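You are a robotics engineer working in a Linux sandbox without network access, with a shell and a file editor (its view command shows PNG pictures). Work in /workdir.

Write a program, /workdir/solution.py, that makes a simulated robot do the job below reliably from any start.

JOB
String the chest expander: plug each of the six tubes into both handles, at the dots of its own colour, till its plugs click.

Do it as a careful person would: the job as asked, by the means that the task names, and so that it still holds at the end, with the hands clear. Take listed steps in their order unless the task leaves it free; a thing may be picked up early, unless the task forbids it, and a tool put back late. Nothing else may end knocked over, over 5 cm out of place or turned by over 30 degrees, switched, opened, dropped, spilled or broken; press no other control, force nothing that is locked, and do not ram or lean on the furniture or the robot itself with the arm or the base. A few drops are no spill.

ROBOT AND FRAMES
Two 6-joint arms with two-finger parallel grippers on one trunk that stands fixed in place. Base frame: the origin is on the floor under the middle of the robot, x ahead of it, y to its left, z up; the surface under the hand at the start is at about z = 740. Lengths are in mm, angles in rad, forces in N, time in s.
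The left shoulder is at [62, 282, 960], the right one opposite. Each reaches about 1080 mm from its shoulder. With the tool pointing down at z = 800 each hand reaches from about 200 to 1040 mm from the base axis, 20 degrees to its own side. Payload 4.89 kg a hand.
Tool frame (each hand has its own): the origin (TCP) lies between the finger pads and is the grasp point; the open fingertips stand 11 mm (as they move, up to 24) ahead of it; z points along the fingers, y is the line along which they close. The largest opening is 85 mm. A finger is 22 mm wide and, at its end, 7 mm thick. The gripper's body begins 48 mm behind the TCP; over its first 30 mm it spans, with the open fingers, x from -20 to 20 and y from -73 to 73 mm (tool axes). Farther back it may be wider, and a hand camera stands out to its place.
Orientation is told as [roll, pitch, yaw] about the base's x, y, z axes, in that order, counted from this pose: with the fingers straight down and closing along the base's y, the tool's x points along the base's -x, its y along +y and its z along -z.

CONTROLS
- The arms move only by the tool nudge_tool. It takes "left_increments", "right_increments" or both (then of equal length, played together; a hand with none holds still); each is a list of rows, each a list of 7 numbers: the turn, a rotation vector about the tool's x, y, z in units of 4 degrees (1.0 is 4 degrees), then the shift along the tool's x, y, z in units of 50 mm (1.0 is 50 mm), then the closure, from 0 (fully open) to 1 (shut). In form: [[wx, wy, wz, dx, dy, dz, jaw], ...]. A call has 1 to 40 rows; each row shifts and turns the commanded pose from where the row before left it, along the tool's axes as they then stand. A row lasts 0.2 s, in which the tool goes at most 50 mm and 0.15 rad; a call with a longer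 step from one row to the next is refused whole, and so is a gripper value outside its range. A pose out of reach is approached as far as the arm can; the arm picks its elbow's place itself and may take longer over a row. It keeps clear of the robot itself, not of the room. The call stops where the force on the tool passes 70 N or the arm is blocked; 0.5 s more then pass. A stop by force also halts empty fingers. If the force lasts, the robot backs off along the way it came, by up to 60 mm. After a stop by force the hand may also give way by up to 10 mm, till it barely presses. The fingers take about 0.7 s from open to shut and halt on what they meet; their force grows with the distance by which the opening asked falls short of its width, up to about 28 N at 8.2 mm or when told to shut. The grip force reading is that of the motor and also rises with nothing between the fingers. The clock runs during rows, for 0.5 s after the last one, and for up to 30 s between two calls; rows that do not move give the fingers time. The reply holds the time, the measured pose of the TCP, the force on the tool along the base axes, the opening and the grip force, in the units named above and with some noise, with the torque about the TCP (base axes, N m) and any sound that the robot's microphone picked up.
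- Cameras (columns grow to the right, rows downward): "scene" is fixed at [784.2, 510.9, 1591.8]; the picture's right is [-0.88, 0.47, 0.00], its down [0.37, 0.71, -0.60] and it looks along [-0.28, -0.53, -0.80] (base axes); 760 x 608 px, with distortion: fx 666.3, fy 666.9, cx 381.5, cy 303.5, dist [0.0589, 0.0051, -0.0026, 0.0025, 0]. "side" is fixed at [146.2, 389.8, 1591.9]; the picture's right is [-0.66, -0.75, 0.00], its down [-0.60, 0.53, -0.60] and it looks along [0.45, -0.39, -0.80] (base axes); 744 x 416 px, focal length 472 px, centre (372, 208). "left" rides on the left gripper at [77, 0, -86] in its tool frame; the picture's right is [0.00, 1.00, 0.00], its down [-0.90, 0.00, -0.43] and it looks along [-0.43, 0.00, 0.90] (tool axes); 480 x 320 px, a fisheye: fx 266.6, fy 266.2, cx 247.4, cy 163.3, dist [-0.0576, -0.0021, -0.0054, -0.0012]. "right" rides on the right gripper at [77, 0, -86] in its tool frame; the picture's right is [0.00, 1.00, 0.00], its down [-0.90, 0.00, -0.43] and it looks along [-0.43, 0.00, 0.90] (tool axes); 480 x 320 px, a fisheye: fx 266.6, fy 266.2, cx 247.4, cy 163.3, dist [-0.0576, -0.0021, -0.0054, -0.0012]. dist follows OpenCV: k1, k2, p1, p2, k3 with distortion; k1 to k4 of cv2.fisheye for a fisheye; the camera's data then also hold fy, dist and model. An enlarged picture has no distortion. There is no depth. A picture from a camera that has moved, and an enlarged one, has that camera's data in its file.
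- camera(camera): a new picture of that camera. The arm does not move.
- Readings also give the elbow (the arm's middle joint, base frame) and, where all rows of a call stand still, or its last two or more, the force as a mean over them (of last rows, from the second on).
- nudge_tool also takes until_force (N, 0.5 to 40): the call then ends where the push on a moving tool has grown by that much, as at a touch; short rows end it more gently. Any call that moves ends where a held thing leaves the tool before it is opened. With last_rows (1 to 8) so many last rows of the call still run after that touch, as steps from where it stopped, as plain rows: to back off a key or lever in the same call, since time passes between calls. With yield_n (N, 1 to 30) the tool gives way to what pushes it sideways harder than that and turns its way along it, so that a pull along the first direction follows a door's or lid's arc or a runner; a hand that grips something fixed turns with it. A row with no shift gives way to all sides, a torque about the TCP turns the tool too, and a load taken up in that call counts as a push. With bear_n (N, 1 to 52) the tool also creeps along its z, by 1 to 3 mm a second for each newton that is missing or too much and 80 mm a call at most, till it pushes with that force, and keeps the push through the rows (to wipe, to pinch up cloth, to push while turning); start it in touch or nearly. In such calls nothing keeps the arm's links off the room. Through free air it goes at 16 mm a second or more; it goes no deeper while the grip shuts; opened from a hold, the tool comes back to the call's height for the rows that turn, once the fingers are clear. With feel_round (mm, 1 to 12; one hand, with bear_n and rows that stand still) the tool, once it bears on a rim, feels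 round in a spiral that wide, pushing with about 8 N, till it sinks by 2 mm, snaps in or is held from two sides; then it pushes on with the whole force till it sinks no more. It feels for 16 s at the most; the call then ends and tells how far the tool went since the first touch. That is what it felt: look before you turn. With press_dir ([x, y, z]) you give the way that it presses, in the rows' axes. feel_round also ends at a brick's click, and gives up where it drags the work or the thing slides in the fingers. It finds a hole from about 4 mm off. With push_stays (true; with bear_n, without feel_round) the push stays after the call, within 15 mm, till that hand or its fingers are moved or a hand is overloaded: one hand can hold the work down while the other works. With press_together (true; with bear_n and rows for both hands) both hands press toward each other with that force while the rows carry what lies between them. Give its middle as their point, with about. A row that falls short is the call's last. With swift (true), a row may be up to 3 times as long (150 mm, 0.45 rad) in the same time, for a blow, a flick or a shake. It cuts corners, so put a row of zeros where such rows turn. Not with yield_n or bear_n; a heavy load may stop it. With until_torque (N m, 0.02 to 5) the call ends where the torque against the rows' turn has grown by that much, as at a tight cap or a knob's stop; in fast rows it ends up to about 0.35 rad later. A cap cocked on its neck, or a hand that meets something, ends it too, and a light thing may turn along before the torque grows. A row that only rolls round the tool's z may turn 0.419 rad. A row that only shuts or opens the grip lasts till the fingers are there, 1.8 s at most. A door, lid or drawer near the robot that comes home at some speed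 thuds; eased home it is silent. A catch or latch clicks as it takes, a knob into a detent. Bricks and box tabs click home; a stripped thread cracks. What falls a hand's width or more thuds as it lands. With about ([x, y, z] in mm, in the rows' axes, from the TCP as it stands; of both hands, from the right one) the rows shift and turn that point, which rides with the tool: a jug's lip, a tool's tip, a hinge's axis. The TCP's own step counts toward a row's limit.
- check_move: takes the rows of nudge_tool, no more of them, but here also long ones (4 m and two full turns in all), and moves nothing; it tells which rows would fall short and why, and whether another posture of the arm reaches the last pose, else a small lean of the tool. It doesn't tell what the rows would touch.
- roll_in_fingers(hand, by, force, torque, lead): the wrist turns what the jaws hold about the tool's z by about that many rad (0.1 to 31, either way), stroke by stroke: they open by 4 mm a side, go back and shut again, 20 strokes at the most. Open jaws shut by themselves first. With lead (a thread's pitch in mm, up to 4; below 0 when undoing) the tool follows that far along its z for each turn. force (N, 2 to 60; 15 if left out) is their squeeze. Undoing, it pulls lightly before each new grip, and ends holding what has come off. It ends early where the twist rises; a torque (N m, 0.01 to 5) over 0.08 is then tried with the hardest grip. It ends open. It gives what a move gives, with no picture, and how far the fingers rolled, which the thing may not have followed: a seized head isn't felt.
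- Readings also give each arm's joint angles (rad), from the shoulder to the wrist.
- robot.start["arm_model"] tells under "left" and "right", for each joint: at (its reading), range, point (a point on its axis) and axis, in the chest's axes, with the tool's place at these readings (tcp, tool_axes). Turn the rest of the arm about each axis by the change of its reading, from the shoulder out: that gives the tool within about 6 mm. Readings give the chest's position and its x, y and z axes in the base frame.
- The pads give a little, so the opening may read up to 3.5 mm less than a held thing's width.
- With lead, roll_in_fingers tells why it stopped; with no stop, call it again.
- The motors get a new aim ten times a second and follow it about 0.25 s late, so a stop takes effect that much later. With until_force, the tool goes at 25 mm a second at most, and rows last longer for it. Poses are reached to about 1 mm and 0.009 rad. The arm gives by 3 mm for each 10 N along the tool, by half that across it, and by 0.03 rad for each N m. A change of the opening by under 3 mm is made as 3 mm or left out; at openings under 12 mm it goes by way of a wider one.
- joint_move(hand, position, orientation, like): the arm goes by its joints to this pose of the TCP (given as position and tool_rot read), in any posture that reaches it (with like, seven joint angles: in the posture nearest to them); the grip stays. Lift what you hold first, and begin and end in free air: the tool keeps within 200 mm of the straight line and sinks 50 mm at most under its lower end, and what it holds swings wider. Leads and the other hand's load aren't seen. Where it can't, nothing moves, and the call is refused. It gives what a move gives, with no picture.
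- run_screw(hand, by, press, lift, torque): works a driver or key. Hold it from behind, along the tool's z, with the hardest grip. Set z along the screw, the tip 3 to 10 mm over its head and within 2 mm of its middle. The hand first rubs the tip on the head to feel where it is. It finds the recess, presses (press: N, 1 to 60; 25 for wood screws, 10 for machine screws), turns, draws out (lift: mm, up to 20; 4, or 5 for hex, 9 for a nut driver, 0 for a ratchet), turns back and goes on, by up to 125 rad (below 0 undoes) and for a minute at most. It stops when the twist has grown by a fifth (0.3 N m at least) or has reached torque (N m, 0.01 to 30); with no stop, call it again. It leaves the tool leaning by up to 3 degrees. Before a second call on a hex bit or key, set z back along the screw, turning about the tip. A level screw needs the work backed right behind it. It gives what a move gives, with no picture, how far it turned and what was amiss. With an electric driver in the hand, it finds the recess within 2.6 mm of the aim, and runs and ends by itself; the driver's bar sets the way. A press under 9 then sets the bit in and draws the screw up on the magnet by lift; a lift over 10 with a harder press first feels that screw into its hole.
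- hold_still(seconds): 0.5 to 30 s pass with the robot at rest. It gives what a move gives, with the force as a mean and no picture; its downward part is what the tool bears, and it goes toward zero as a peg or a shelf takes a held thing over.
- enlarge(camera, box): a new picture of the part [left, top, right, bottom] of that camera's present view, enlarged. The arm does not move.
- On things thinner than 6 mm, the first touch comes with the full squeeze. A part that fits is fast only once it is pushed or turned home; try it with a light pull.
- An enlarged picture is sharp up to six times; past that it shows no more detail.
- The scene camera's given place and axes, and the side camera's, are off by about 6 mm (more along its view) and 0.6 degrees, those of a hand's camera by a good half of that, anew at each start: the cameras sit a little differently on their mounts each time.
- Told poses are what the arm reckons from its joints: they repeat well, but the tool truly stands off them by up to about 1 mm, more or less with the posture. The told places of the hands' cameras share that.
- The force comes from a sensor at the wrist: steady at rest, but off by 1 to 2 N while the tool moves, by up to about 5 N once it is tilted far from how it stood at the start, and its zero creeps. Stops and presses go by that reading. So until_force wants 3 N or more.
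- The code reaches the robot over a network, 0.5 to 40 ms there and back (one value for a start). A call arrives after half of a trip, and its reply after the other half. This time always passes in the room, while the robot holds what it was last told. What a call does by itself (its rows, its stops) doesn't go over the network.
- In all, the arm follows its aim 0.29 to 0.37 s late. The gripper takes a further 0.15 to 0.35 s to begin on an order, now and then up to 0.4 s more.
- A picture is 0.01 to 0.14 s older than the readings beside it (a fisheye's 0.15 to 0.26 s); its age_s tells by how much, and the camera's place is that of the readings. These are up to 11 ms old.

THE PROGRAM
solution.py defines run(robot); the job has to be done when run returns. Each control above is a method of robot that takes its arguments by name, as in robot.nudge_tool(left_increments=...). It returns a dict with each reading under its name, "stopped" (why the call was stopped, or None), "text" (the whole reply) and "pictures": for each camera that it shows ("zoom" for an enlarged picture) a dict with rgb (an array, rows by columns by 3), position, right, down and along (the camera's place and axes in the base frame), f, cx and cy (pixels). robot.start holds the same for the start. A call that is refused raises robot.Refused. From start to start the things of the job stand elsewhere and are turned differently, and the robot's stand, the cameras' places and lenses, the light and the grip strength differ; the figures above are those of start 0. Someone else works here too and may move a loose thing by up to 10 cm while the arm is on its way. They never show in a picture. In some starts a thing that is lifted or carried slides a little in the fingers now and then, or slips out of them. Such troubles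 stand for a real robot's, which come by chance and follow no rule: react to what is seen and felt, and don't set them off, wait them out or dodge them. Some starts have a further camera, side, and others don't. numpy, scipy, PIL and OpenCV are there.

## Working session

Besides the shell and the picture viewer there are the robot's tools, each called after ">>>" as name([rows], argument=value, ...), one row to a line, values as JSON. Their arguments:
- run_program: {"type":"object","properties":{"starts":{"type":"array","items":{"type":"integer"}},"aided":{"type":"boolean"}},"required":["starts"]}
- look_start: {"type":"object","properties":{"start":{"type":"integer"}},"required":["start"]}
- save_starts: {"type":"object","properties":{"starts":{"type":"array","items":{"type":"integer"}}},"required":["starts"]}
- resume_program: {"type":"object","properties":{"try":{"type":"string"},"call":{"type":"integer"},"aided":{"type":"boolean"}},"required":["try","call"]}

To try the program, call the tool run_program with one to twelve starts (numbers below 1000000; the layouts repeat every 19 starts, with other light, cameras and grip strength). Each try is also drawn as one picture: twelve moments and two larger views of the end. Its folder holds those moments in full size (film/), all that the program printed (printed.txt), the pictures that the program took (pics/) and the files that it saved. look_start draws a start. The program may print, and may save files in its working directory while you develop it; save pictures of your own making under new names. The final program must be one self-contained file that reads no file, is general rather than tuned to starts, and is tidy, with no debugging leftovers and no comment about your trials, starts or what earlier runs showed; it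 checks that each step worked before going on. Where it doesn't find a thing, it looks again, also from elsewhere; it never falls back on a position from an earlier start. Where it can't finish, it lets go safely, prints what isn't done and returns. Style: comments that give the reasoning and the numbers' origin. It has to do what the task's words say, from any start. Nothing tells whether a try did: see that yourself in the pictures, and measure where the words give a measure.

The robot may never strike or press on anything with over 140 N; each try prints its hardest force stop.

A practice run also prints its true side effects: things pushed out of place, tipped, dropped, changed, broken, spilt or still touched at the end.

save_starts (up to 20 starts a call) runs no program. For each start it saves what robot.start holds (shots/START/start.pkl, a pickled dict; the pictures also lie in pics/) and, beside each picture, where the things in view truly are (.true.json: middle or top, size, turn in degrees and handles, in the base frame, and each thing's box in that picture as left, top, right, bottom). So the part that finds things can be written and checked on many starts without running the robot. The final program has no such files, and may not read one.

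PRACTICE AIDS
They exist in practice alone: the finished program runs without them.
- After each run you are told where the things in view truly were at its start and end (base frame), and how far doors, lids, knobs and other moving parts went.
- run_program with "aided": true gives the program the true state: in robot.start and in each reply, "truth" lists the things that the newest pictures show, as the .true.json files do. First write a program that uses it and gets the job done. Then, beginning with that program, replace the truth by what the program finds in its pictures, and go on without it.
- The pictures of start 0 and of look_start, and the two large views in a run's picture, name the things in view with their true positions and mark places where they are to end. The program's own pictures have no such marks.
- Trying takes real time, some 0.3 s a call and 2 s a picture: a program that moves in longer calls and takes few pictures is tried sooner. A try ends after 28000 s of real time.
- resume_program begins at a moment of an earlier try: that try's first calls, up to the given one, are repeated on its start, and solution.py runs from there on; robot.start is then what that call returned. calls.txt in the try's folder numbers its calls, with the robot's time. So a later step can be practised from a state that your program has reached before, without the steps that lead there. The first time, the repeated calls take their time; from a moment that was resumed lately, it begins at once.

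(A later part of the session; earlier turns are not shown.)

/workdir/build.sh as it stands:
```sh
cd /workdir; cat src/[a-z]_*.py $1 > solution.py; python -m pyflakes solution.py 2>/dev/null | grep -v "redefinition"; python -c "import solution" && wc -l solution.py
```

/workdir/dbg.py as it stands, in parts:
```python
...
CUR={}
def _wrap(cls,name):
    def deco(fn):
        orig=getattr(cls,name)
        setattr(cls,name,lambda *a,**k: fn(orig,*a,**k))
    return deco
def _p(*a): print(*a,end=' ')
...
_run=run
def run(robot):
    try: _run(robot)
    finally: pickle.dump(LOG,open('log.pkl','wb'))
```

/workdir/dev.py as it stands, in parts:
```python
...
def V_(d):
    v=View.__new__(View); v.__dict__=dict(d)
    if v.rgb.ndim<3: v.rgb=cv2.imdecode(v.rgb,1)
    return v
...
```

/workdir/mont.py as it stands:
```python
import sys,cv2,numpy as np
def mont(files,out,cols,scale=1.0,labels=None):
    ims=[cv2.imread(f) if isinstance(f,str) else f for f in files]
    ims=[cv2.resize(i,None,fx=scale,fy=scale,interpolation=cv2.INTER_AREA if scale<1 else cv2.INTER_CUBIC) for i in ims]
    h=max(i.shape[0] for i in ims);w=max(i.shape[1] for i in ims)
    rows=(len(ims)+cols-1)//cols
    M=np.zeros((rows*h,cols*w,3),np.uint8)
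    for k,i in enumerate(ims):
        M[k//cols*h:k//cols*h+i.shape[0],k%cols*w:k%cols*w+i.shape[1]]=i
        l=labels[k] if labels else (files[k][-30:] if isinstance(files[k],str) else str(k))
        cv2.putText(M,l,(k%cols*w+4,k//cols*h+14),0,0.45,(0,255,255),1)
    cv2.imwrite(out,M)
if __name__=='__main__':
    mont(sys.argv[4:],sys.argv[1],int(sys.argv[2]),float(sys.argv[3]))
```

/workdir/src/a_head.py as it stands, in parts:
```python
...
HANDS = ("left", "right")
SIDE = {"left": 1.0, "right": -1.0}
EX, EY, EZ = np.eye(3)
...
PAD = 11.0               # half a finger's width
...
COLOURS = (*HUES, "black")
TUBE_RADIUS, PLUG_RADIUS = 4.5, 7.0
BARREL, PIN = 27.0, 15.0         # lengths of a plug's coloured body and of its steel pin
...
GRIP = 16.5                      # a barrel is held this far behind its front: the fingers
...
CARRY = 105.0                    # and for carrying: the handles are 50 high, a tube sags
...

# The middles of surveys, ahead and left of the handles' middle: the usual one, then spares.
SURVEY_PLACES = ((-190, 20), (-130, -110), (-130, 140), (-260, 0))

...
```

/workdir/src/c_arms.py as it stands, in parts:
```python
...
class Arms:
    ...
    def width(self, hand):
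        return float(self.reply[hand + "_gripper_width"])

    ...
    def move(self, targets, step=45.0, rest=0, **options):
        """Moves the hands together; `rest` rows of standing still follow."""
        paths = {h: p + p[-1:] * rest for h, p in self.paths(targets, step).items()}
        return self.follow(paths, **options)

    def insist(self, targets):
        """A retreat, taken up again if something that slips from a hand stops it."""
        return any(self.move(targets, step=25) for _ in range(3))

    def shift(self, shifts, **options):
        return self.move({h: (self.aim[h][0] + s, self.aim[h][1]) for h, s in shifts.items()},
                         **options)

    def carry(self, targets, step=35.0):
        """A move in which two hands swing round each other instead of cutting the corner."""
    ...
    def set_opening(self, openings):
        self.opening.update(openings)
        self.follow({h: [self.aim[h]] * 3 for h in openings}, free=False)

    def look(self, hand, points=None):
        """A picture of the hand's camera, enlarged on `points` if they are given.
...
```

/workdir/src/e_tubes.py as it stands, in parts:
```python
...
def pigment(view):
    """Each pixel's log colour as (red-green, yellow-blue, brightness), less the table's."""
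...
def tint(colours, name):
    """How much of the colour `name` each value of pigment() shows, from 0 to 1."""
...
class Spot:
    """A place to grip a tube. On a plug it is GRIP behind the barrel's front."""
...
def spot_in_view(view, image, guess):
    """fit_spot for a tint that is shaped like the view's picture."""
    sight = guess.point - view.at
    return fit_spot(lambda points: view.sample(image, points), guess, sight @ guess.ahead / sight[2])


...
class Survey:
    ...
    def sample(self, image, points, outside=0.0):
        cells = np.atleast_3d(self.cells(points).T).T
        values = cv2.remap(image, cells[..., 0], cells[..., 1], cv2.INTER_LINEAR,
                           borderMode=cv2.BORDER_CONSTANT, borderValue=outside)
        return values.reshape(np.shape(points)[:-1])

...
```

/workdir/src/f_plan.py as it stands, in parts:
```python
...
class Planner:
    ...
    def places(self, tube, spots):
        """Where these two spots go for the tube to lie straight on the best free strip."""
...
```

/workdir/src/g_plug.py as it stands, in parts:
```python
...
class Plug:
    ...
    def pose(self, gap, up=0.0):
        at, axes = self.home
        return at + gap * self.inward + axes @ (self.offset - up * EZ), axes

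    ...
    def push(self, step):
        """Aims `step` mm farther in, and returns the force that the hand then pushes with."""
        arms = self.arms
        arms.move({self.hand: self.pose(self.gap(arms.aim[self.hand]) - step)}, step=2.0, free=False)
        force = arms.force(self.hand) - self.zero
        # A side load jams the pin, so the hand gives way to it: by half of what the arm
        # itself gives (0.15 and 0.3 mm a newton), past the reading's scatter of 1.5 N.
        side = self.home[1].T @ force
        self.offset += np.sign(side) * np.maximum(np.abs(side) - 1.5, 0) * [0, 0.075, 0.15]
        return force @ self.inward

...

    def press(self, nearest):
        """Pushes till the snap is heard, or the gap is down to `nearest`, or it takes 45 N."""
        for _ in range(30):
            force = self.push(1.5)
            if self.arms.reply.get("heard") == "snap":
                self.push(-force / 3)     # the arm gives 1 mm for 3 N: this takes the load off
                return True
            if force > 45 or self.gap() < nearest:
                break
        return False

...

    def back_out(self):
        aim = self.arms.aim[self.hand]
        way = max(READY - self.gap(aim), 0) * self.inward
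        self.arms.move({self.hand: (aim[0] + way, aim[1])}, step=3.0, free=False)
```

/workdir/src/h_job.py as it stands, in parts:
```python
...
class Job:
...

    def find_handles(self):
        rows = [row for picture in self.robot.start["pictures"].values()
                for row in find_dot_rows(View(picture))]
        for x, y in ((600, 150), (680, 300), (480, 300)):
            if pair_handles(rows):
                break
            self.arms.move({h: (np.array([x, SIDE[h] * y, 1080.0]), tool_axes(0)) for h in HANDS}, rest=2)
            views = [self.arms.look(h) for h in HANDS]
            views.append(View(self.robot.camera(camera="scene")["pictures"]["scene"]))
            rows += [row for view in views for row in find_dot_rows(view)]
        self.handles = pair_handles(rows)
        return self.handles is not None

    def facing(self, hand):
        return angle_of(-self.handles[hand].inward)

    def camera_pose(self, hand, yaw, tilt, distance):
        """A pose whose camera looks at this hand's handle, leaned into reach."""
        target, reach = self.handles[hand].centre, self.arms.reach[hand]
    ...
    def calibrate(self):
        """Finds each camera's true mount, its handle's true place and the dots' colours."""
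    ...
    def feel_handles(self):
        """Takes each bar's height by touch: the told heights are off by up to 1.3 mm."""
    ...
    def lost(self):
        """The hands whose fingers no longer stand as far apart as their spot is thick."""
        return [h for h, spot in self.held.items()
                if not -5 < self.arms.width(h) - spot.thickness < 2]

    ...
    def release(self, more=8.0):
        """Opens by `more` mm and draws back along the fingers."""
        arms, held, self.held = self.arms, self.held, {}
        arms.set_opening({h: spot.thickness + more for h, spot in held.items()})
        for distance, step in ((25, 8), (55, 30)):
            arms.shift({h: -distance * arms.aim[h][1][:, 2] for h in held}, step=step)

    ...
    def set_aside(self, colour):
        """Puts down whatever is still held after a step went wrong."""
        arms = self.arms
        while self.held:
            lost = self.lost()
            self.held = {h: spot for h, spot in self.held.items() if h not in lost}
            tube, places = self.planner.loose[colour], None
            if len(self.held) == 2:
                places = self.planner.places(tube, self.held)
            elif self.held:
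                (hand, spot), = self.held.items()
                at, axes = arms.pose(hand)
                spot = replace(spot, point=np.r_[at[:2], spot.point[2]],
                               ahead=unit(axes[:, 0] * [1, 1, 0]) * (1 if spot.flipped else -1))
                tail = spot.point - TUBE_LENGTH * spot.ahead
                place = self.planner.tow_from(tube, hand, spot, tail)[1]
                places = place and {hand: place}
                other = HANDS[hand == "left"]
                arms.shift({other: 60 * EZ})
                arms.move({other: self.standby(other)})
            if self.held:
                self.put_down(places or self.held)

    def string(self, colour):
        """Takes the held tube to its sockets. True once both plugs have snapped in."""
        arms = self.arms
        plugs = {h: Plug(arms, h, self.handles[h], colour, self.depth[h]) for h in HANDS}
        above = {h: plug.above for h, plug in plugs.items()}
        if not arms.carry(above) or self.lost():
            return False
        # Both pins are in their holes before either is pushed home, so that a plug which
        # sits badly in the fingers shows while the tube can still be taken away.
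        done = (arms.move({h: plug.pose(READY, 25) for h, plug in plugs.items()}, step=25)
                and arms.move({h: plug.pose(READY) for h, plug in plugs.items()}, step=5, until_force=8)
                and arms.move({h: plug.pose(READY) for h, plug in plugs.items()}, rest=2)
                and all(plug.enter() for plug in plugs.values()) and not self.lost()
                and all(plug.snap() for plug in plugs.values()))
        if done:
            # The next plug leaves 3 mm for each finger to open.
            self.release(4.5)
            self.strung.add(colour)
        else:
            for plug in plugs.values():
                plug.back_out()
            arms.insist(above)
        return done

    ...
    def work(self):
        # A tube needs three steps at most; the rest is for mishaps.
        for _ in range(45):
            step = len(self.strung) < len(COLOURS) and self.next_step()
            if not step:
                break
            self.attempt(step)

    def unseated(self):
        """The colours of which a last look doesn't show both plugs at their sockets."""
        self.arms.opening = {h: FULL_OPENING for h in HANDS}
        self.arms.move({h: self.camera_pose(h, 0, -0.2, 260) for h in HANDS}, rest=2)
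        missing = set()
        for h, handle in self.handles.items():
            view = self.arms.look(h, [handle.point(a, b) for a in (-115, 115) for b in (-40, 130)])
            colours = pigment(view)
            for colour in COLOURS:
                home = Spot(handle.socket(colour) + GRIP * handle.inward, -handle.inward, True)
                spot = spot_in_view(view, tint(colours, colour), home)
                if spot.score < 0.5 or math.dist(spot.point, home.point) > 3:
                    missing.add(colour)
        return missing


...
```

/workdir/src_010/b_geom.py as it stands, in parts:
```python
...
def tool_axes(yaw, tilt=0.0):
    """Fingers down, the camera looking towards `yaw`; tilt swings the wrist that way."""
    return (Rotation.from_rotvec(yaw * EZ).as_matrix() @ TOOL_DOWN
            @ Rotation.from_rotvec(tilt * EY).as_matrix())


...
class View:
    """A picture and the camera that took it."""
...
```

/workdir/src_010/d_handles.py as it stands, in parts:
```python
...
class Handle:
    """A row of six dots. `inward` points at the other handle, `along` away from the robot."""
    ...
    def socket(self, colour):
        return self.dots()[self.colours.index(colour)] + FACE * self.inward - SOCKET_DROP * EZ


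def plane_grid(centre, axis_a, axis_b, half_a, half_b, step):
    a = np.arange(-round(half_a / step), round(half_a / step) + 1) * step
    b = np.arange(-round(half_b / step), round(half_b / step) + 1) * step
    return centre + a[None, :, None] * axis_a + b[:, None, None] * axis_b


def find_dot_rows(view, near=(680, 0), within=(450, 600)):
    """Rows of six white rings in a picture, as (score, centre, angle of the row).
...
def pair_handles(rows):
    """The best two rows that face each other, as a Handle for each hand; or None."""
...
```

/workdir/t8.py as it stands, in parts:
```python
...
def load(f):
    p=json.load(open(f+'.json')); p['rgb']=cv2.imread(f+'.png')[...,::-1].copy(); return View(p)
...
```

View /workdir/v/a.png

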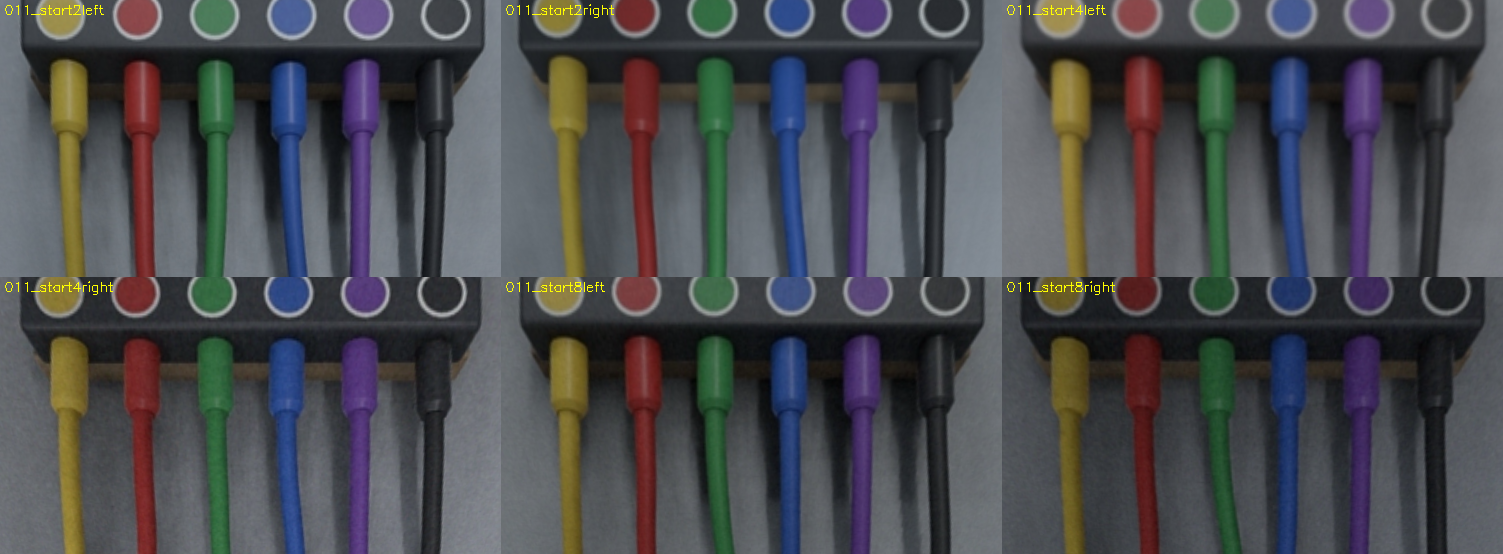

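```bash
cd /workdir && cat > t19.py <<'EOF'
from dev import *
lim=float(sys.argv[1]); peaks=[]
for run_ in sys.argv[2:]:
    L=pickle.load(open(f'runs/{run_}/log.pkl','rb'))
    T={}
    for n,h,gap,f,F,heard,st,gf,off in L['push']: T.setdefault((n,h),[]).append((gap,f,F,heard,off))
    pk=[]
    for (n,h),tr in T.items():
        p=max(t[1] for t in tr); pk.append(int(p))
        if p>lim or not any(t[3] for t in tr):
            st=L['steps'][n]
            rise=[d['rise'] for d in L['hand'] if d['hand']==h and d['t']>st[2]][0]
            print(run_,st[1],h,'rise',rise,' '.join(f"{g:.1f}:{f:.0f}({F[1]:.0f},{F[2]:.0f})"+('*' if hd else '') for g,f,F,hd,off in tr),'off',tr[-1][4])
    print(run_,pk,[d['rise'] for d in L['hand']])
EOF
python t19.py 23.5 011_start{2..9}
```

```text
011_start2 [12, 12, 15, 20, 13, 20, 18, 14, 13, 16, 22, 22] [np.float64(0.25), np.float64(0.75), np.float64(1.0), np.float64(0.5), np.float64(0.75), np.float64(1.75), np.float64(1.0), np.float64(1.0), np.float64(1.0), np.float64(0.75), np.float64(1.0), np.float64(1.0)]
011_start3 [13, 15, 14, 16, 12, 20, 12, 13, 20, 20, 12, 15] [np.float64(-0.5), np.float64(0.0), np.float64(-1.0), np.float64(0.25), np.float64(0.25), np.float64(0.25), np.float64(0.25), np.float64(0.5), np.float64(0.25), np.float64(0.25), np.float64(-0.5), np.float64(0.25)]
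011_start4 [17, 13, 18, 20, 13, 12, 12, 20, 14, 13, 13, 12] [np.float64(0.75), np.float64(0.0), np.float64(0.75), np.float64(-0.5), np.float64(0.25), np.float64(-0.75), np.float64(-0.25), np.float64(-0.75), np.float64(0.5), np.float64(-0.75), np.float64(-0.5), np.float64(-0.75)]
011_start5 purple left rise -2.5 14.6:1(1,-0) 13.2:1(0,0) 11.1:0(1,0) 10.1:3(1,-1) 9.1:5(-0,-1) 7.8:8(0,-2) 7.1:9(-1,-1) 5.7:9(-1,-2) 4.9:11(-2,-2) 4.9:15(-2,-2) 4.9:19(-6,-1) 4.8:23(-5,-0) 4.8:25(-5,-0) 4.6:30(-4,0) 4.5:32(-4,0) 4.4:36(-3,0) 4.2:38(-2,0) 3.1:36(2,-0) -2.9:27(3,1)* -2.7:7(7,-0) off [ 0.   -0.81 -1.56]
011_start5 [19, 20, 37, 18, 13, 17, 14, 22, 12, 18, 18, 16] [np.float64(0.5), np.float64(0.25), np.float64(-2.5), np.float64(-1.25), np.float64(-0.5), np.float64(2.0), np.float64(-0.75), np.float64(0.0), np.float64(0.0), np.float64(0.25), np.float64(-0.25), np.float64(-0.25)]
011_start6 purple left rise 0.5 15.3:0(-0,-0) 13.0:-0(0,-0) 11.1:1(0,-1) 10.0:4(0,-1) 9.4:7(1,-1) 8.5:8(1,-1) 5.2:6(1,-2) 4.7:9(1,-2) 4.4:12(1,-2) 4.0:14(1,-2) 3.8:15(-0,-0) 3.4:19(-1,-1) 2.8:21(-2,-0) 2.4:24(-2,-0) -1.6:19(-2,-1)* -1.4:7(1,-1) off [ 0.   -0.01  0.21]
011_start6 [21, 21, 12, 13, 13, 16, 18, 15, 23, 16, 12, 16] [np.float64(0.5), np.float64(-0.5), np.float64(0.25), np.float64(-0.75), np.float64(0.5), np.float64(0.0), np.float64(1.5), np.float64(0.25), np.float64(0.5), np.float64(-0.75), np.float64(0.25), np.float64(0.0)]
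011_start7 yellow left rise -1.5 14.9:0(0,1) 12.6:0(-0,0) 10.7:0(-0,-0) 10.0:5(1,-0) 9.1:6(1,0) 7.8:9(-1,1) 5.5:6(-0,-1) 4.9:8(1,1) 4.5:11(-1,-0) 3.8:13(-1,-0) 3.3:16(-1,1) 2.8:19(-1,0) 2.3:21(-1,0) 1.8:24(-2,1) -2.0:19(-1,1)* -1.8:4(0,-1) off [ 0.   -0.07 -0.9 ]
011_start7 [12, 19, 12, 13, 23, 14, 20, 12, 12, 17, 14, 12] [np.float64(-0.25), np.float64(0.25), np.float64(-0.5), np.float64(1.0), np.float64(-1.5), np.float64(-0.5), np.float64(0.0), np.float64(0.5), np.float64(-1.25), np.float64(3.25), np.float64(0.25), np.float64(0.0)]
011_start8 black left rise 0.0 15.2:1(-0,0) 13.5:2(0,-1) 12.8:4(0,-2) 11.8:6(1,-2) 10.1:7(-0,-1) 6.8:4(1,-3) 6.0:7(-0,-1) 5.6:9(-0,-1) 5.4:12(-2,-0) 5.0:14(-1,-1) 4.9:17(-1,-0) 4.9:21(-4,-0) 4.4:23(-3,-0) 4.1:28(-5,1) 3.6:29(-3,1) 1.1:27(-2,0) 0.0:28(-4,0) -5.3:18(-2,1)* -5.3:6(2,-0) off [ 0.   -0.91 -0.46]
011_start8 [28, 21, 22, 20, 21, 21, 14, 17, 12, 19, 17, 21] [np.float64(0.0), np.float64(0.0), np.float64(0.75), np.float64(0.0), np.float64(0.75), np.float64(0.0), np.float64(0.0), np.float64(0.0), np.float64(0.75), np.float64(-0.75), np.float64(1.25), np.float64(-0.25)]
011_start9 yellow right rise -1.75 14.6:0(-0,-0) 13.3:0(0,-0) 11.3:2(1,-1) 9.5:4(0,-1) 8.8:6(-0,-2) 6.1:6(1,-1) 5.1:6(-0,-2) 4.6:8(1,-1) 3.8:11(0,-2) 3.3:13(2,-1) 3.3:15(2,-1) 3.3:20(3,-1) 3.4:24(2,-1) 3.3:26(4,-1) 3.1:31(4,-1) 2.9:34(3,-0) -3.0:23(-0,-1)* -2.8:4(-1,-0) off [ 0.    0.66 -1.23]
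011_start9 [12, 12, 17, 21, 15, 34, 12, 22, 22, 18, 19, 20] [np.float64(1.0), np.float64(0.0), np.float64(0.25), np.float64(-0.5), np.float64(-0.25), np.float64(-1.75), np.float64(0.25), np.float64(0.75), np.float64(-1.0), np.float64(0.0), np.float64(-0.25), np.float64(-0.5)]
```

```bash
cd /workdir && cat > t20.py <<'EOF'
from dev import *
rows=[];ims=[];lab=[]
for run_ in sys.argv[1:]:
    L=pickle.load(open(f'runs/{run_}/log.pkl','rb'))
    H=L['surveys'][-1][3]
    T={}
    for n,h,gap,f,F,heard,st,gf,off in L['push']: T.setdefault((n,h),[]).append((gap,f,F,heard,off))
    for (n,h),tr in T.items():
        st=L['steps'][n]; d=[d for d in L['hand'] if d['hand']==h and d['t']>st[2]][0]
        v=V_(d['view']); at,ax=v.pose
        handle=Handle.__new__(Handle); handle.__dict__=H[h]
        grey=v.rgb.min(2).astype(np.float32); step=.1
        g=plane_grid(handle.socket(st[1]),ax[:,1],ax[:,2],9,9,step)
        im=np.log(v.sample(grey,g)+5)
        best=(-1,)
        for R in (5.0,):
            x,y,_=np.moveaxis(plane_grid(np.zeros(3),EX,EY,6.5,6.5,step),-1,0)
            ring=np.exp(-((np.hypot(x,y)-R)/.45)**2).astype(np.float32)[:95]
            m=cv2.matchTemplate(im[:-36],ring,cv2.TM_CCOEFF_NORMED); i,j=np.unravel_index(m.argmax(),m.shape)
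            if m[i,j]>best[0]: best=(m[i,j],R,(j-25)*step,(i-25)*step)
        # pin's lateral place: symmetry of barrel
        tip=at+ax@np.array([-GRIP-PIN,0,d['depth']])
        g2=plane_grid(tip+ax[:,0]*1.0,ax[:,1],ax[:,0],6,1.5,step); p=np.log(cv2.blur(v.sample(grey,g2),(3,3))+5).mean(0)
        on=np.nonzero(p>p.min()+.55)[0]; py=((on[0]+on[-1])/2-60)*step
        socky=(handle.socket(st[1])-at)@ax[:,1]
        deep=[t for t in tr if t[1]>10 and t[0]>2]
        fy=np.mean([t[2][1] for t in deep]) if deep else 0; fz=np.mean([t[2][2] for t in deep]) if deep else 0
        rows.append((max(t[1] for t in tr),best[0],best[2]+socky,py,best[2],best[3],d['rise'],fy,fz,h=='left'))
        if len(ims)<24: ims.append(np.clip((im-2.5)*120,0,255).astype(np.uint8)[...,None].repeat(3,2)); lab.append(f'{best[0]:.2f} {best[2]:.1f} {best[3]:.1f}')
mont(ims,'v/a.png',8,1,lab)
R=np.array(rows); np.save('rows.npy',R)
R=R[np.argsort(-R[:,0])]
print('peak score ring_y pin_y ringcal_y ring_z rise fy fz left')
print(R[:14]); print(R[-10:]); print(R.mean(0),R.std(0))
print(np.corrcoef(np.c_[R[:,0],np.abs(R[:,2]),np.abs(R[:,2]-R[:,3]),R[:,4],R[:,5],R[:,6]].T)[0], np.corrcoef(np.c_[R[:,7],R[:,2],R[:,2]-R[:,3],R[:,4]].T)[0])
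EOF
python t20.py 011_start{2..9}
```

```text
peak score ring_y pin_y ringcal_y ring_z rise fy fz left
[[37.69  0.75 -0.65 -0.2   0.1   0.   -2.5  -2.96 -0.4   1.  ]
 [34.31  0.82  0.18  0.    0.1  -0.5  -1.75  2.46 -1.11  0.  ]
 [28.71  0.81  0.09 -0.4   0.   -0.1   0.   -2.79  0.04  1.  ]
 [23.8   0.67  0.03  0.05  0.3  -0.2   0.5  -0.35 -0.87  1.  ]
 [23.61  0.68 -0.39 -0.15  0.5   0.1  -1.5  -0.85  0.24  1.  ]
 [22.72  0.84 -0.69 -0.05 -0.1  -0.5   0.    1.88 -1.54  0.  ]
 [22.6   0.83  0.24 -0.25  0.   -0.7   1.    1.39 -1.13  0.  ]
 [22.5   0.78 -0.35  0.25  0.2  -0.5   1.   -1.2   0.3   1.  ]
 [22.3   0.78  0.38  0.1   0.   -0.4   0.75 -2.39 -0.88  1.  ]
 [22.3   0.83  0.12  0.55  0.2  -0.4   0.75  0.91 -1.65  0.  ]
 [22.1   0.81 -0.44 -0.25  0.   -0.4  -1.   -2.09 -0.38  1.  ]
 [22.    0.81  0.18 -0.1   0.2  -0.3  -0.25  0.85 -1.12  0.  ]
 [21.7   0.84  0.12  0.05  0.3  -0.5  -0.5   2.43 -1.8   0.  ]
 [21.7   0.78  0.71  0.3   0.3  -0.5   0.    1.31 -1.48  0.  ]]
[[12.5   0.84  0.46  0.4   0.1  -1.4  -0.25 -2.29 -1.7   1.  ]
 [12.41  0.77 -0.07  0.    0.3   0.7   0.25 -2.85 -0.77  1.  ]
 [12.4   0.76  0.4   0.05  0.2   0.    0.25 -2.45 -0.7   1.  ]
 [12.3   0.77 -0.15  0.    0.1  -0.3   0.75 -0.08 -0.8   1.  ]
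 [12.3   0.83  0.64  0.15  0.2  -0.5   0.    2.47 -1.1   0.  ]
 [12.3   0.79 -0.54 -0.65 -0.2  -0.7   0.25 -0.71 -1.48  1.  ]
 [12.3   0.79  0.23  0.2   0.1  -0.2   0.25  0.5  -0.7   1.  ]
 [12.1   0.8   0.09  0.35  0.   -1.    0.75  0.87 -1.2   0.  ]
 [12.1   0.79 -0.5  -0.1  -0.2  -0.2   1.   -2.76 -1.9   1.  ]
 [12.    0.79 -0.07  0.05  0.5   0.6  -0.5  -1.31  0.4   1.  ]]
[17.27  0.79  0.05  0.07  0.1  -0.25  0.1  -0.26 -0.88  0.5 ] [4.64 0.05 0.35 0.25 0.17 0.47 0.8  1.65 0.72 0.5 ]
[ 1.    0.06  0.08  0.1  -0.12 -0.22] [ 1.    0.19 -0.02  0.13]
```

View /workdir/v/a.png

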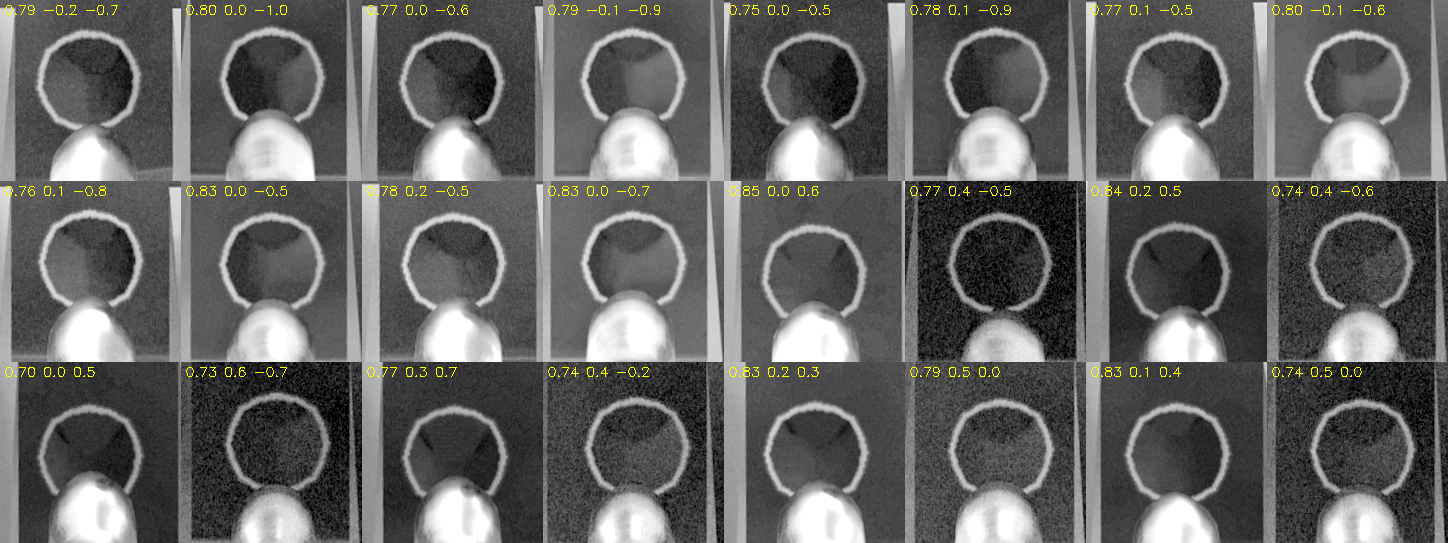

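```bash
cd /workdir && python - <<'EOF'
p='/workdir/src/g_plug.py'; s=open(p).read()
a=s.index('    def press(self'); b=s.index('    def back_out')
s=s[:a]+'''    def press(self):
        """Pushes till the snap is heard; at most with 45 N, and to 3.5 mm past home."""
        for _ in range(30):
            force = self.push(1.5)
            snapped = self.arms.reply.get("heard") == "snap"
            if snapped or force > 45 or self.gap() < -3.5:
                break
        self.push(-force / 3)     # the arm gives 1 mm for 3 N: this takes the load off
        return snapped

    def snap(self):
        """Pushes the plug home. Over about 30 N the pads slide along the barrel; then the
        plug is left in its hole and pushed from behind, with the fingers round the tube."""
        if self.press():
            return True
        arms, behind = self.arms, (BARREL + PAD - GRIP) * self.inward
        self.home, self.above = ((at + behind, axes) for at, axes in (self.home, self.above))
        arms.set_opening({self.hand: 2 * PLUG_RADIUS + LET_GO})
        arms.move({self.hand: self.pose(8)}, step=5, free=False)
        arms.set_opening({self.hand: 0.0})
        return self.press()

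'''+s[b:]
s=s.replace('''        # A side load jams the pin, so the hand gives way to it: by half of what the arm
        # itself gives (0.15 and 0.3 mm a newton), past the reading's scatter of 1.5 N.
''','''        # The hand gives way to a side load, by two thirds of what the arm itself gives
        # (0.15 and 0.3 mm a newton), past the reading's scatter of 1 N.
''').replace("np.abs(side) - 1.5, 0) * [0, 0.075, 0.15]","np.abs(side) - 1, 0) * [0, 0.1, 0.2]")
open(p,'w').write(s)
p='/workdir/src/a_head.py'; s=open(p).read()
s=s.replace('''
# The middles of surveys''','''LET_GO = 4.5                     # between seated plugs the fingers open by this much only
''' + '''
# The middles of surveys''')
open(p,'w').write(s)
p='/workdir/src/h_job.py'; s=open(p).read()
s=s.replace('''        above = {h: plug.above for h, plug in plugs.items()}
        if not arms.carry(above) or self.lost():''','''        if not arms.carry({h: plug.above for h, plug in plugs.items()}) or self.lost():''')
s=s.replace("arms.insist(above)","arms.insist({h: plug.above for h, plug in plugs.items()})")
s=s.replace('''            # The next plug leaves 3 mm for each finger to open.
            self.release(4.5)''','''            self.release(LET_GO)''')
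s=s.replace('''            self.held = {h: spot for h, spot in self.held.items() if h not in lost}
''','''            if lost:
                arms.set_opening({h: self.held.pop(h).thickness + LET_GO for h in lost})
''')
s=s.replace('''                home = Spot(handle.socket(colour) + GRIP * handle.inward, -handle.inward, True)
                spot = spot_in_view(view, tint(colours, colour), home)
                if spot.score < 0.5 or math.dist(spot.point, home.point) > 3:
''','''                barrel = plane_grid(handle.socket(colour) + BARREL / 2 * handle.inward,
                                    handle.inward, handle.along, 12, 5, 1)
                if view.sample(tint(colours, colour), barrel).mean() < 0.5:
''')
open(p,'w').write(s)
EOF
cat > t18.py <<'EOF'
from dev import *
for run_ in sys.argv[1:]:
    L=pickle.load(open(f'runs/{run_}/log.pkl','rb'))
    views,H=L['final']; out=[]
    for d,h in zip(views,HANDS):
        view=V_(d); handle=Handle.__new__(Handle); handle.__dict__=H[h]
        colours=pigment(view)
        for colour in COLOURS:
            barrel = plane_grid(handle.socket(colour) + BARREL / 2 * handle.inward, handle.inward, handle.along, 12, 5, 1)
            out.append(view.sample(tint(colours, colour), barrel).mean())
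    print(run_,np.array(out))
EOF
python t18.py 011_start{2..9}
cat > force1.py <<'EOF'

# forced tests: every plug is pushed from behind; the first tube is pulled out again once
@_wrap(Plug,'press')
def _(o,self):
    if not getattr(self,'once',0) and not CUR.get('first',True):
        self.once=1
        self.push(1.5); self.push(1.5); self.push(-2); return False
    r=o(self); _p(f'[press {self.hand[0]} {r} {self.gap():.1f} w{self.arms.width(self.hand)}]'); return r
@_wrap(Plug,'snap')
def _(o,self):
    r=o(self)
    if self.hand=='right' and CUR.get('first',True):
        CUR['first']=False; return False
    return r
EOF
sh build.sh "dbg.py force1.py"
```

```text
011_start2 [1.   1.   0.98 1.   0.99 0.8  1.   1.   1.   1.   1.   0.95]
011_start3 [1.   1.   1.   1.   1.   0.79 1.   1.   1.   1.   1.   0.96]
011_start4 [1.   1.   1.   1.   1.   0.76 1.   1.   1.   1.   1.   0.94]
011_start5 [1.   1.   1.   1.   1.   0.81 1.   1.   1.   1.   1.   0.96]
011_start6 [1.   1.   1.   1.   1.   0.76 1.   1.   1.   1.   1.   0.92]
011_start7 [1.   1.   0.99 1.   1.   0.81 1.   1.   1.   1.   1.   0.96]
011_start8 [1.   1.   1.   1.   1.   0.81 1.   1.   1.   1.   1.   0.96]
011_start9 [1.   1.   1.   1.   1.   0.81 1.   1.   1.   1.   1.   0.96]
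1362 solution.py
```

>>> run_program(starts=[1,3,11])

```text
start 1: the program ran to its end; ended at 658 s after 557 calls; force stops 0; side effects: none; picture: runs/012_start1/film.png
truly, at the start (base frame, mm): yellow tube middle [630.0, 73.0, 750.0]; yellow plug middle [719.0, 225.0, 747.0], turned -29.0 degrees; yellow plug middle [538.0, -76.0, 749.0], turned -174.0 degrees; red tube middle [573.0, -122.0, 748.0]; red plug middle [550.0, 53.0, 747.0], turned -170.0 degrees; red plug middle [594.0, -297.0, 747.0], turned 5.0 degrees; green tube middle [821.0, -15.0, 745.0]; green plug middle [791.0, 159.0, 747.0], turned 10.0 degrees; green plug middle [850.0, -189.0, 747.0], turned -170.0 degrees; blue tube middle [598.0, 27.0, 745.0]; blue plug middle [658.0, 194.0, 747.0], turned 161.0 degrees; blue plug middle [540.0, -139.0, 747.0], turned -15.0 degrees; purple tube middle [752.0, -18.0, 745.0]; purple plug middle [747.0, 158.0, 747.0], turned -171.0 degrees; purple plug middle [759.0, -194.0, 747.0], turned 0.0 degrees; black tube middle [674.0, -131.0, 745.0]
truly, at the end (base frame, mm): yellow tube middle [838.0, -70.0, 756.0]; yellow plug middle [839.0, 104.0, 770.0], turned 1.0 degrees; yellow plug middle [839.0, -243.0, 770.0], turned 180.0 degrees; red tube middle [871.0, -69.0, 759.0]; red plug middle [868.0, 104.0, 770.0], turned -180.0 degrees; red plug middle [869.0, -243.0, 770.0], turned -1.0 degrees; green tube middle [895.0, -70.0, 756.0]; green plug middle [897.0, 104.0, 770.0], turned 22.0 degrees; green plug middle [898.0, -244.0, 770.0], turned 155.0 degrees; blue tube middle [925.0, -69.0, 757.0]; blue plug middle [926.0, 105.0, 770.0], turned 0.0 degrees; blue plug middle [927.0, -243.0, 770.0], turned 28.0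 degrees; purple tube middle [955.0, -69.0, 758.0]; purple plug middle [955.0, 105.0, 770.0], turned 1.0 degrees; purple plug middle [955.0, -244.0, 770.0], turned 178.0 degrees; black tube middle [982.0, -69.0, 757.0]
[press l True -0.0 w14.0] [press r True -0.4 w14.0] [back l -0.0] [pop] [back r -0.4] [pop] s:blaFAIL(36) [press l True 0.6 w5.9] [press r True 2.4 w6.3] s:bla [press l True 0.9 w6.3] [press r True 0.4 w5.9] s:pur p:gre [press l True 1.5 w5.9] [press r True 1.7 w6.3] s:gre t:yel [press l True 0.4 w6.3] [press r True 2.4 w5.9] s:red [press l True 1.1 w5.9] [press r True 2.1 w6.3] s:blu [press l True 1.0 w5.9] [press r True 3.0 w6.3] s:yel | peak 21 grip 40 t 658 All six tubes are strung.

start 3: the program ran to its end; ended at 660 s after 554 calls; force stops 0; side effects: none; picture: runs/012_start3/film.png
truly, at the start (base frame, mm): yellow tube middle [725.0, 15.0, 745.0]; yellow plug middle [665.0, 182.0, 747.0], turned 21.0 degrees; yellow plug middle [779.0, -153.0, 747.0], turned -164.0 degrees; red tube middle [492.0, -3.0, 745.0]; red plug middle [462.0, 170.0, 747.0], turned 5.0 degrees; red plug middle [547.0, -170.0, 747.0], turned -156.0 degrees; green tube middle [730.0, -37.0, 749.0]; green plug middle [742.0, 139.0, 747.0], turned -175.0 degrees; green plug middle [735.0, -213.0, 747.0], turned 3.0 degrees; blue tube middle [608.0, -82.0, 745.0]; blue plug middle [664.0, 82.0, 747.0], turned -30.0 degrees; blue plug middle [602.0, -255.0, 747.0], turned -173.0 degrees; purple tube middle [630.0, -127.0, 747.0]; purple plug middle [528.0, 16.0, 747.0], turned -147.0 degrees; purple plug middle [747.0, -259.0, 747.0], turned 43.0 degrees; black tube middle [511.0, 29.0, 749.0]
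truly, at the end (base frame, mm): yellow tube middle [787.0, -70.0, 756.0]; yellow plug middle [789.0, 104.0, 770.0], turned 27.0 degrees; yellow plug middle [789.0, -243.0, 770.0], turned 136.0 degrees; red tube middle [820.0, -70.0, 756.0]; red plug middle [819.0, 103.0, 770.0], turned 20.0 degrees; red plug middle [818.0, -244.0, 770.0], turned 172.0 degrees; green tube middle [840.0, -70.0, 760.0]; green plug middle [848.0, 103.0, 770.0], turned 137.0 degrees; green plug middle [848.0, -243.0, 770.0], turned 93.0 degrees; blue tube middle [882.0, -70.0, 757.0]; blue plug middle [877.0, 104.0, 770.0], turned 3.0 degrees; blue plug middle [876.0, -244.0, 770.0], turned 179.0 degrees; purple tube middle [905.0, -70.0, 756.0]; purple plug middle [905.0, 104.0, 770.0], turned 166.0 degrees; purple plug middle [906.0, -243.0, 770.0], turned 13.0 degrees; black tube middle [939.0, -70.0, 761.0]
[press l True 0.7 w13.5] [press r True -0.1 w13.5] [back l 0.6] [pop] [back r -0.1] [pop] s:blaFAIL(36) [press l True 1.9 w6.5] [press r True 1.6 w6.5] s:bla p:pur [press l True 2.0 w6.5] [press r True 1.5 w6.5] s:pur [press l True 1.7 w6.5] [press r True 1.6 w6.5] s:blu p:gre [press l True 1.3 w6.5] [press r True 1.8 w6.8] s:gre [press l True 1.1 w6.5] [press r True 1.8 w6.5] s:yel [press l True 2.1 w6.5] [press r True 1.2 w6.5] s:red | peak 22 grip 25 t 660 All six tubes are strung.

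start 11: the program ran to its end; ended at 685 s after 581 calls; force stops 0; side effects: none; picture: runs/012_start11/film.png
truly, at the start (base frame, mm): yellow tube middle [718.0, -62.0, 749.0]; yellow plug middle [673.0, 109.0, 747.0], turned 12.0 degrees; yellow plug middle [767.0, -231.0, 747.0], turned -162.0 degrees; red tube middle [598.0, -216.0, 749.0]; red plug middle [709.0, -80.0, 758.0], turned -34.0 degrees; red plug middle [468.0, -335.0, 747.0], turned 131.0 degrees; green tube middle [670.0, -121.0, 745.0]; green plug middle [654.0, 55.0, 747.0], turned -175.0 degrees; green plug middle [683.0, -297.0, 747.0], turned 4.0 degrees; blue tube middle [496.0, -93.0, 745.0]; blue plug middle [557.0, 73.0, 747.0], turned 159.0 degrees; blue plug middle [441.0, -260.0, 747.0], turned -15.0 degrees; purple tube middle [709.0, -233.0, 745.0]; purple plug middle [734.0, -58.0, 747.0], turned 7.0 degrees; purple plug middle [691.0, -408.0, 747.0], turned 175.0 degrees; black tube middle [478.0, -104.0, 749.0]
truly, at the end (base frame, mm): yellow tube middle [746.0, -169.0, 760.0]; yellow plug middle [739.0, 5.0, 770.0], turned 0.0 degrees; yellow plug middle [740.0, -343.0, 770.0], turned -180.0 degrees; red tube middle [776.0, -170.0, 757.0]; red plug middle [769.0, 4.0, 770.0], turned 0.0 degrees; red plug middle [769.0, -344.0, 770.0], turned -180.0 degrees; green tube middle [795.0, -170.0, 757.0]; green plug middle [797.0, 5.0, 770.0], turned 129.0 degrees; green plug middle [798.0, -344.0, 770.0], turned 38.0 degrees; blue tube middle [828.0, -170.0, 756.0]; blue plug middle [827.0, 4.0, 770.0], turned 145.0 degrees; blue plug middle [827.0, -343.0, 770.0], turned 27.0 degrees; purple tube middle [855.0, -170.0, 757.0]; purple plug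 middle [856.0, 4.0, 770.0], turned 6.0 degrees; purple plug middle [856.0, -343.0, 770.0], turned 66.0 degrees; black tube middle [890.0, -169.0, 761.0]
[press l True 0.3 w13.2] [press r True -0.4 w13.2] [back l 0.4] [pop] [back r -0.4] [pop] s:blaFAIL(35) [press l True 0.8 w6.0] [press r True 2.2 w6.4] s:bla [press l True 1.6 w6.0] [press r True 0.8 w6.0] s:blu p:red p:yel p:pur [press l True 0.9 w6.0] [press r True 1.7 w6.4] s:pur [press l True 0.5 w6.0] [press r True 1.6 w6.0] s:gre [press l True 1.6 w6.0] [press r True 1.7 w6.0] s:red [press l True 0.1 w6.0] [press r True 2.2 w6.0] s:yel | peak 21 grip 41 t 685 All six tubes are strung.
```

```bash
cd /workdir && python - <<'EOF'
p='/workdir/src/h_job.py'; s=open(p).read()
a=s.index('    def find_handles'); b=s.index('    def facing')
s=s[:a]+'''    def find_handles(self):
        """Finds the handles in the start's pictures, or else from up to three other places."""
        views, rows = [View(picture) for picture in self.robot.start["pictures"].values()], []
        for place in (None, (600, 150), (680, 300), (480, 300)):
            if place:
                self.arms.move({h: (np.array([place[0], SIDE[h] * place[1], 1080.0]), tool_axes(0))
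                                for h in HANDS}, rest=2)
                views = [self.arms.look(h) for h in HANDS]
                views.append(View(self.robot.camera(camera="scene")["pictures"]["scene"]))
            rows += [row for view in views for row in find_dot_rows(view)]
            self.handles = pair_handles(rows)
            if self.handles:
                if self.calibrate():
                    return True
                rows = []
        return False

'''+s[b:]
a=s.index('def run(robot):')
s=s[:a].rstrip()+'''

    def let_go(self):
        """Lowers whatever is still held till it touches, and draws the hands back."""
        if self.held:
            self.arms.shift({h: -CARRY * EZ for h in self.held}, step=5, until_force=6)
            self.release(LET_GO)


def run(robot):
    job = Job(robot)
    try:
        if job.find_handles():
            job.feel_handles()
            job.work()
            job.strung -= job.unseated()
        else:
            print("The handles' dots weren't found.")
    except robot.Refused as refusal:
        print("The robot refused a call:", refusal)
        job.let_go()
    undone = [colour for colour in COLOURS if colour not in job.strung]
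    print("Not strung: " + ", ".join(undone) + "." if undone else "All six tubes are strung.")
'''
open(p,'w').write(s)
EOF
sh build.sh dbg.py
```

```text
1363 solution.py
```

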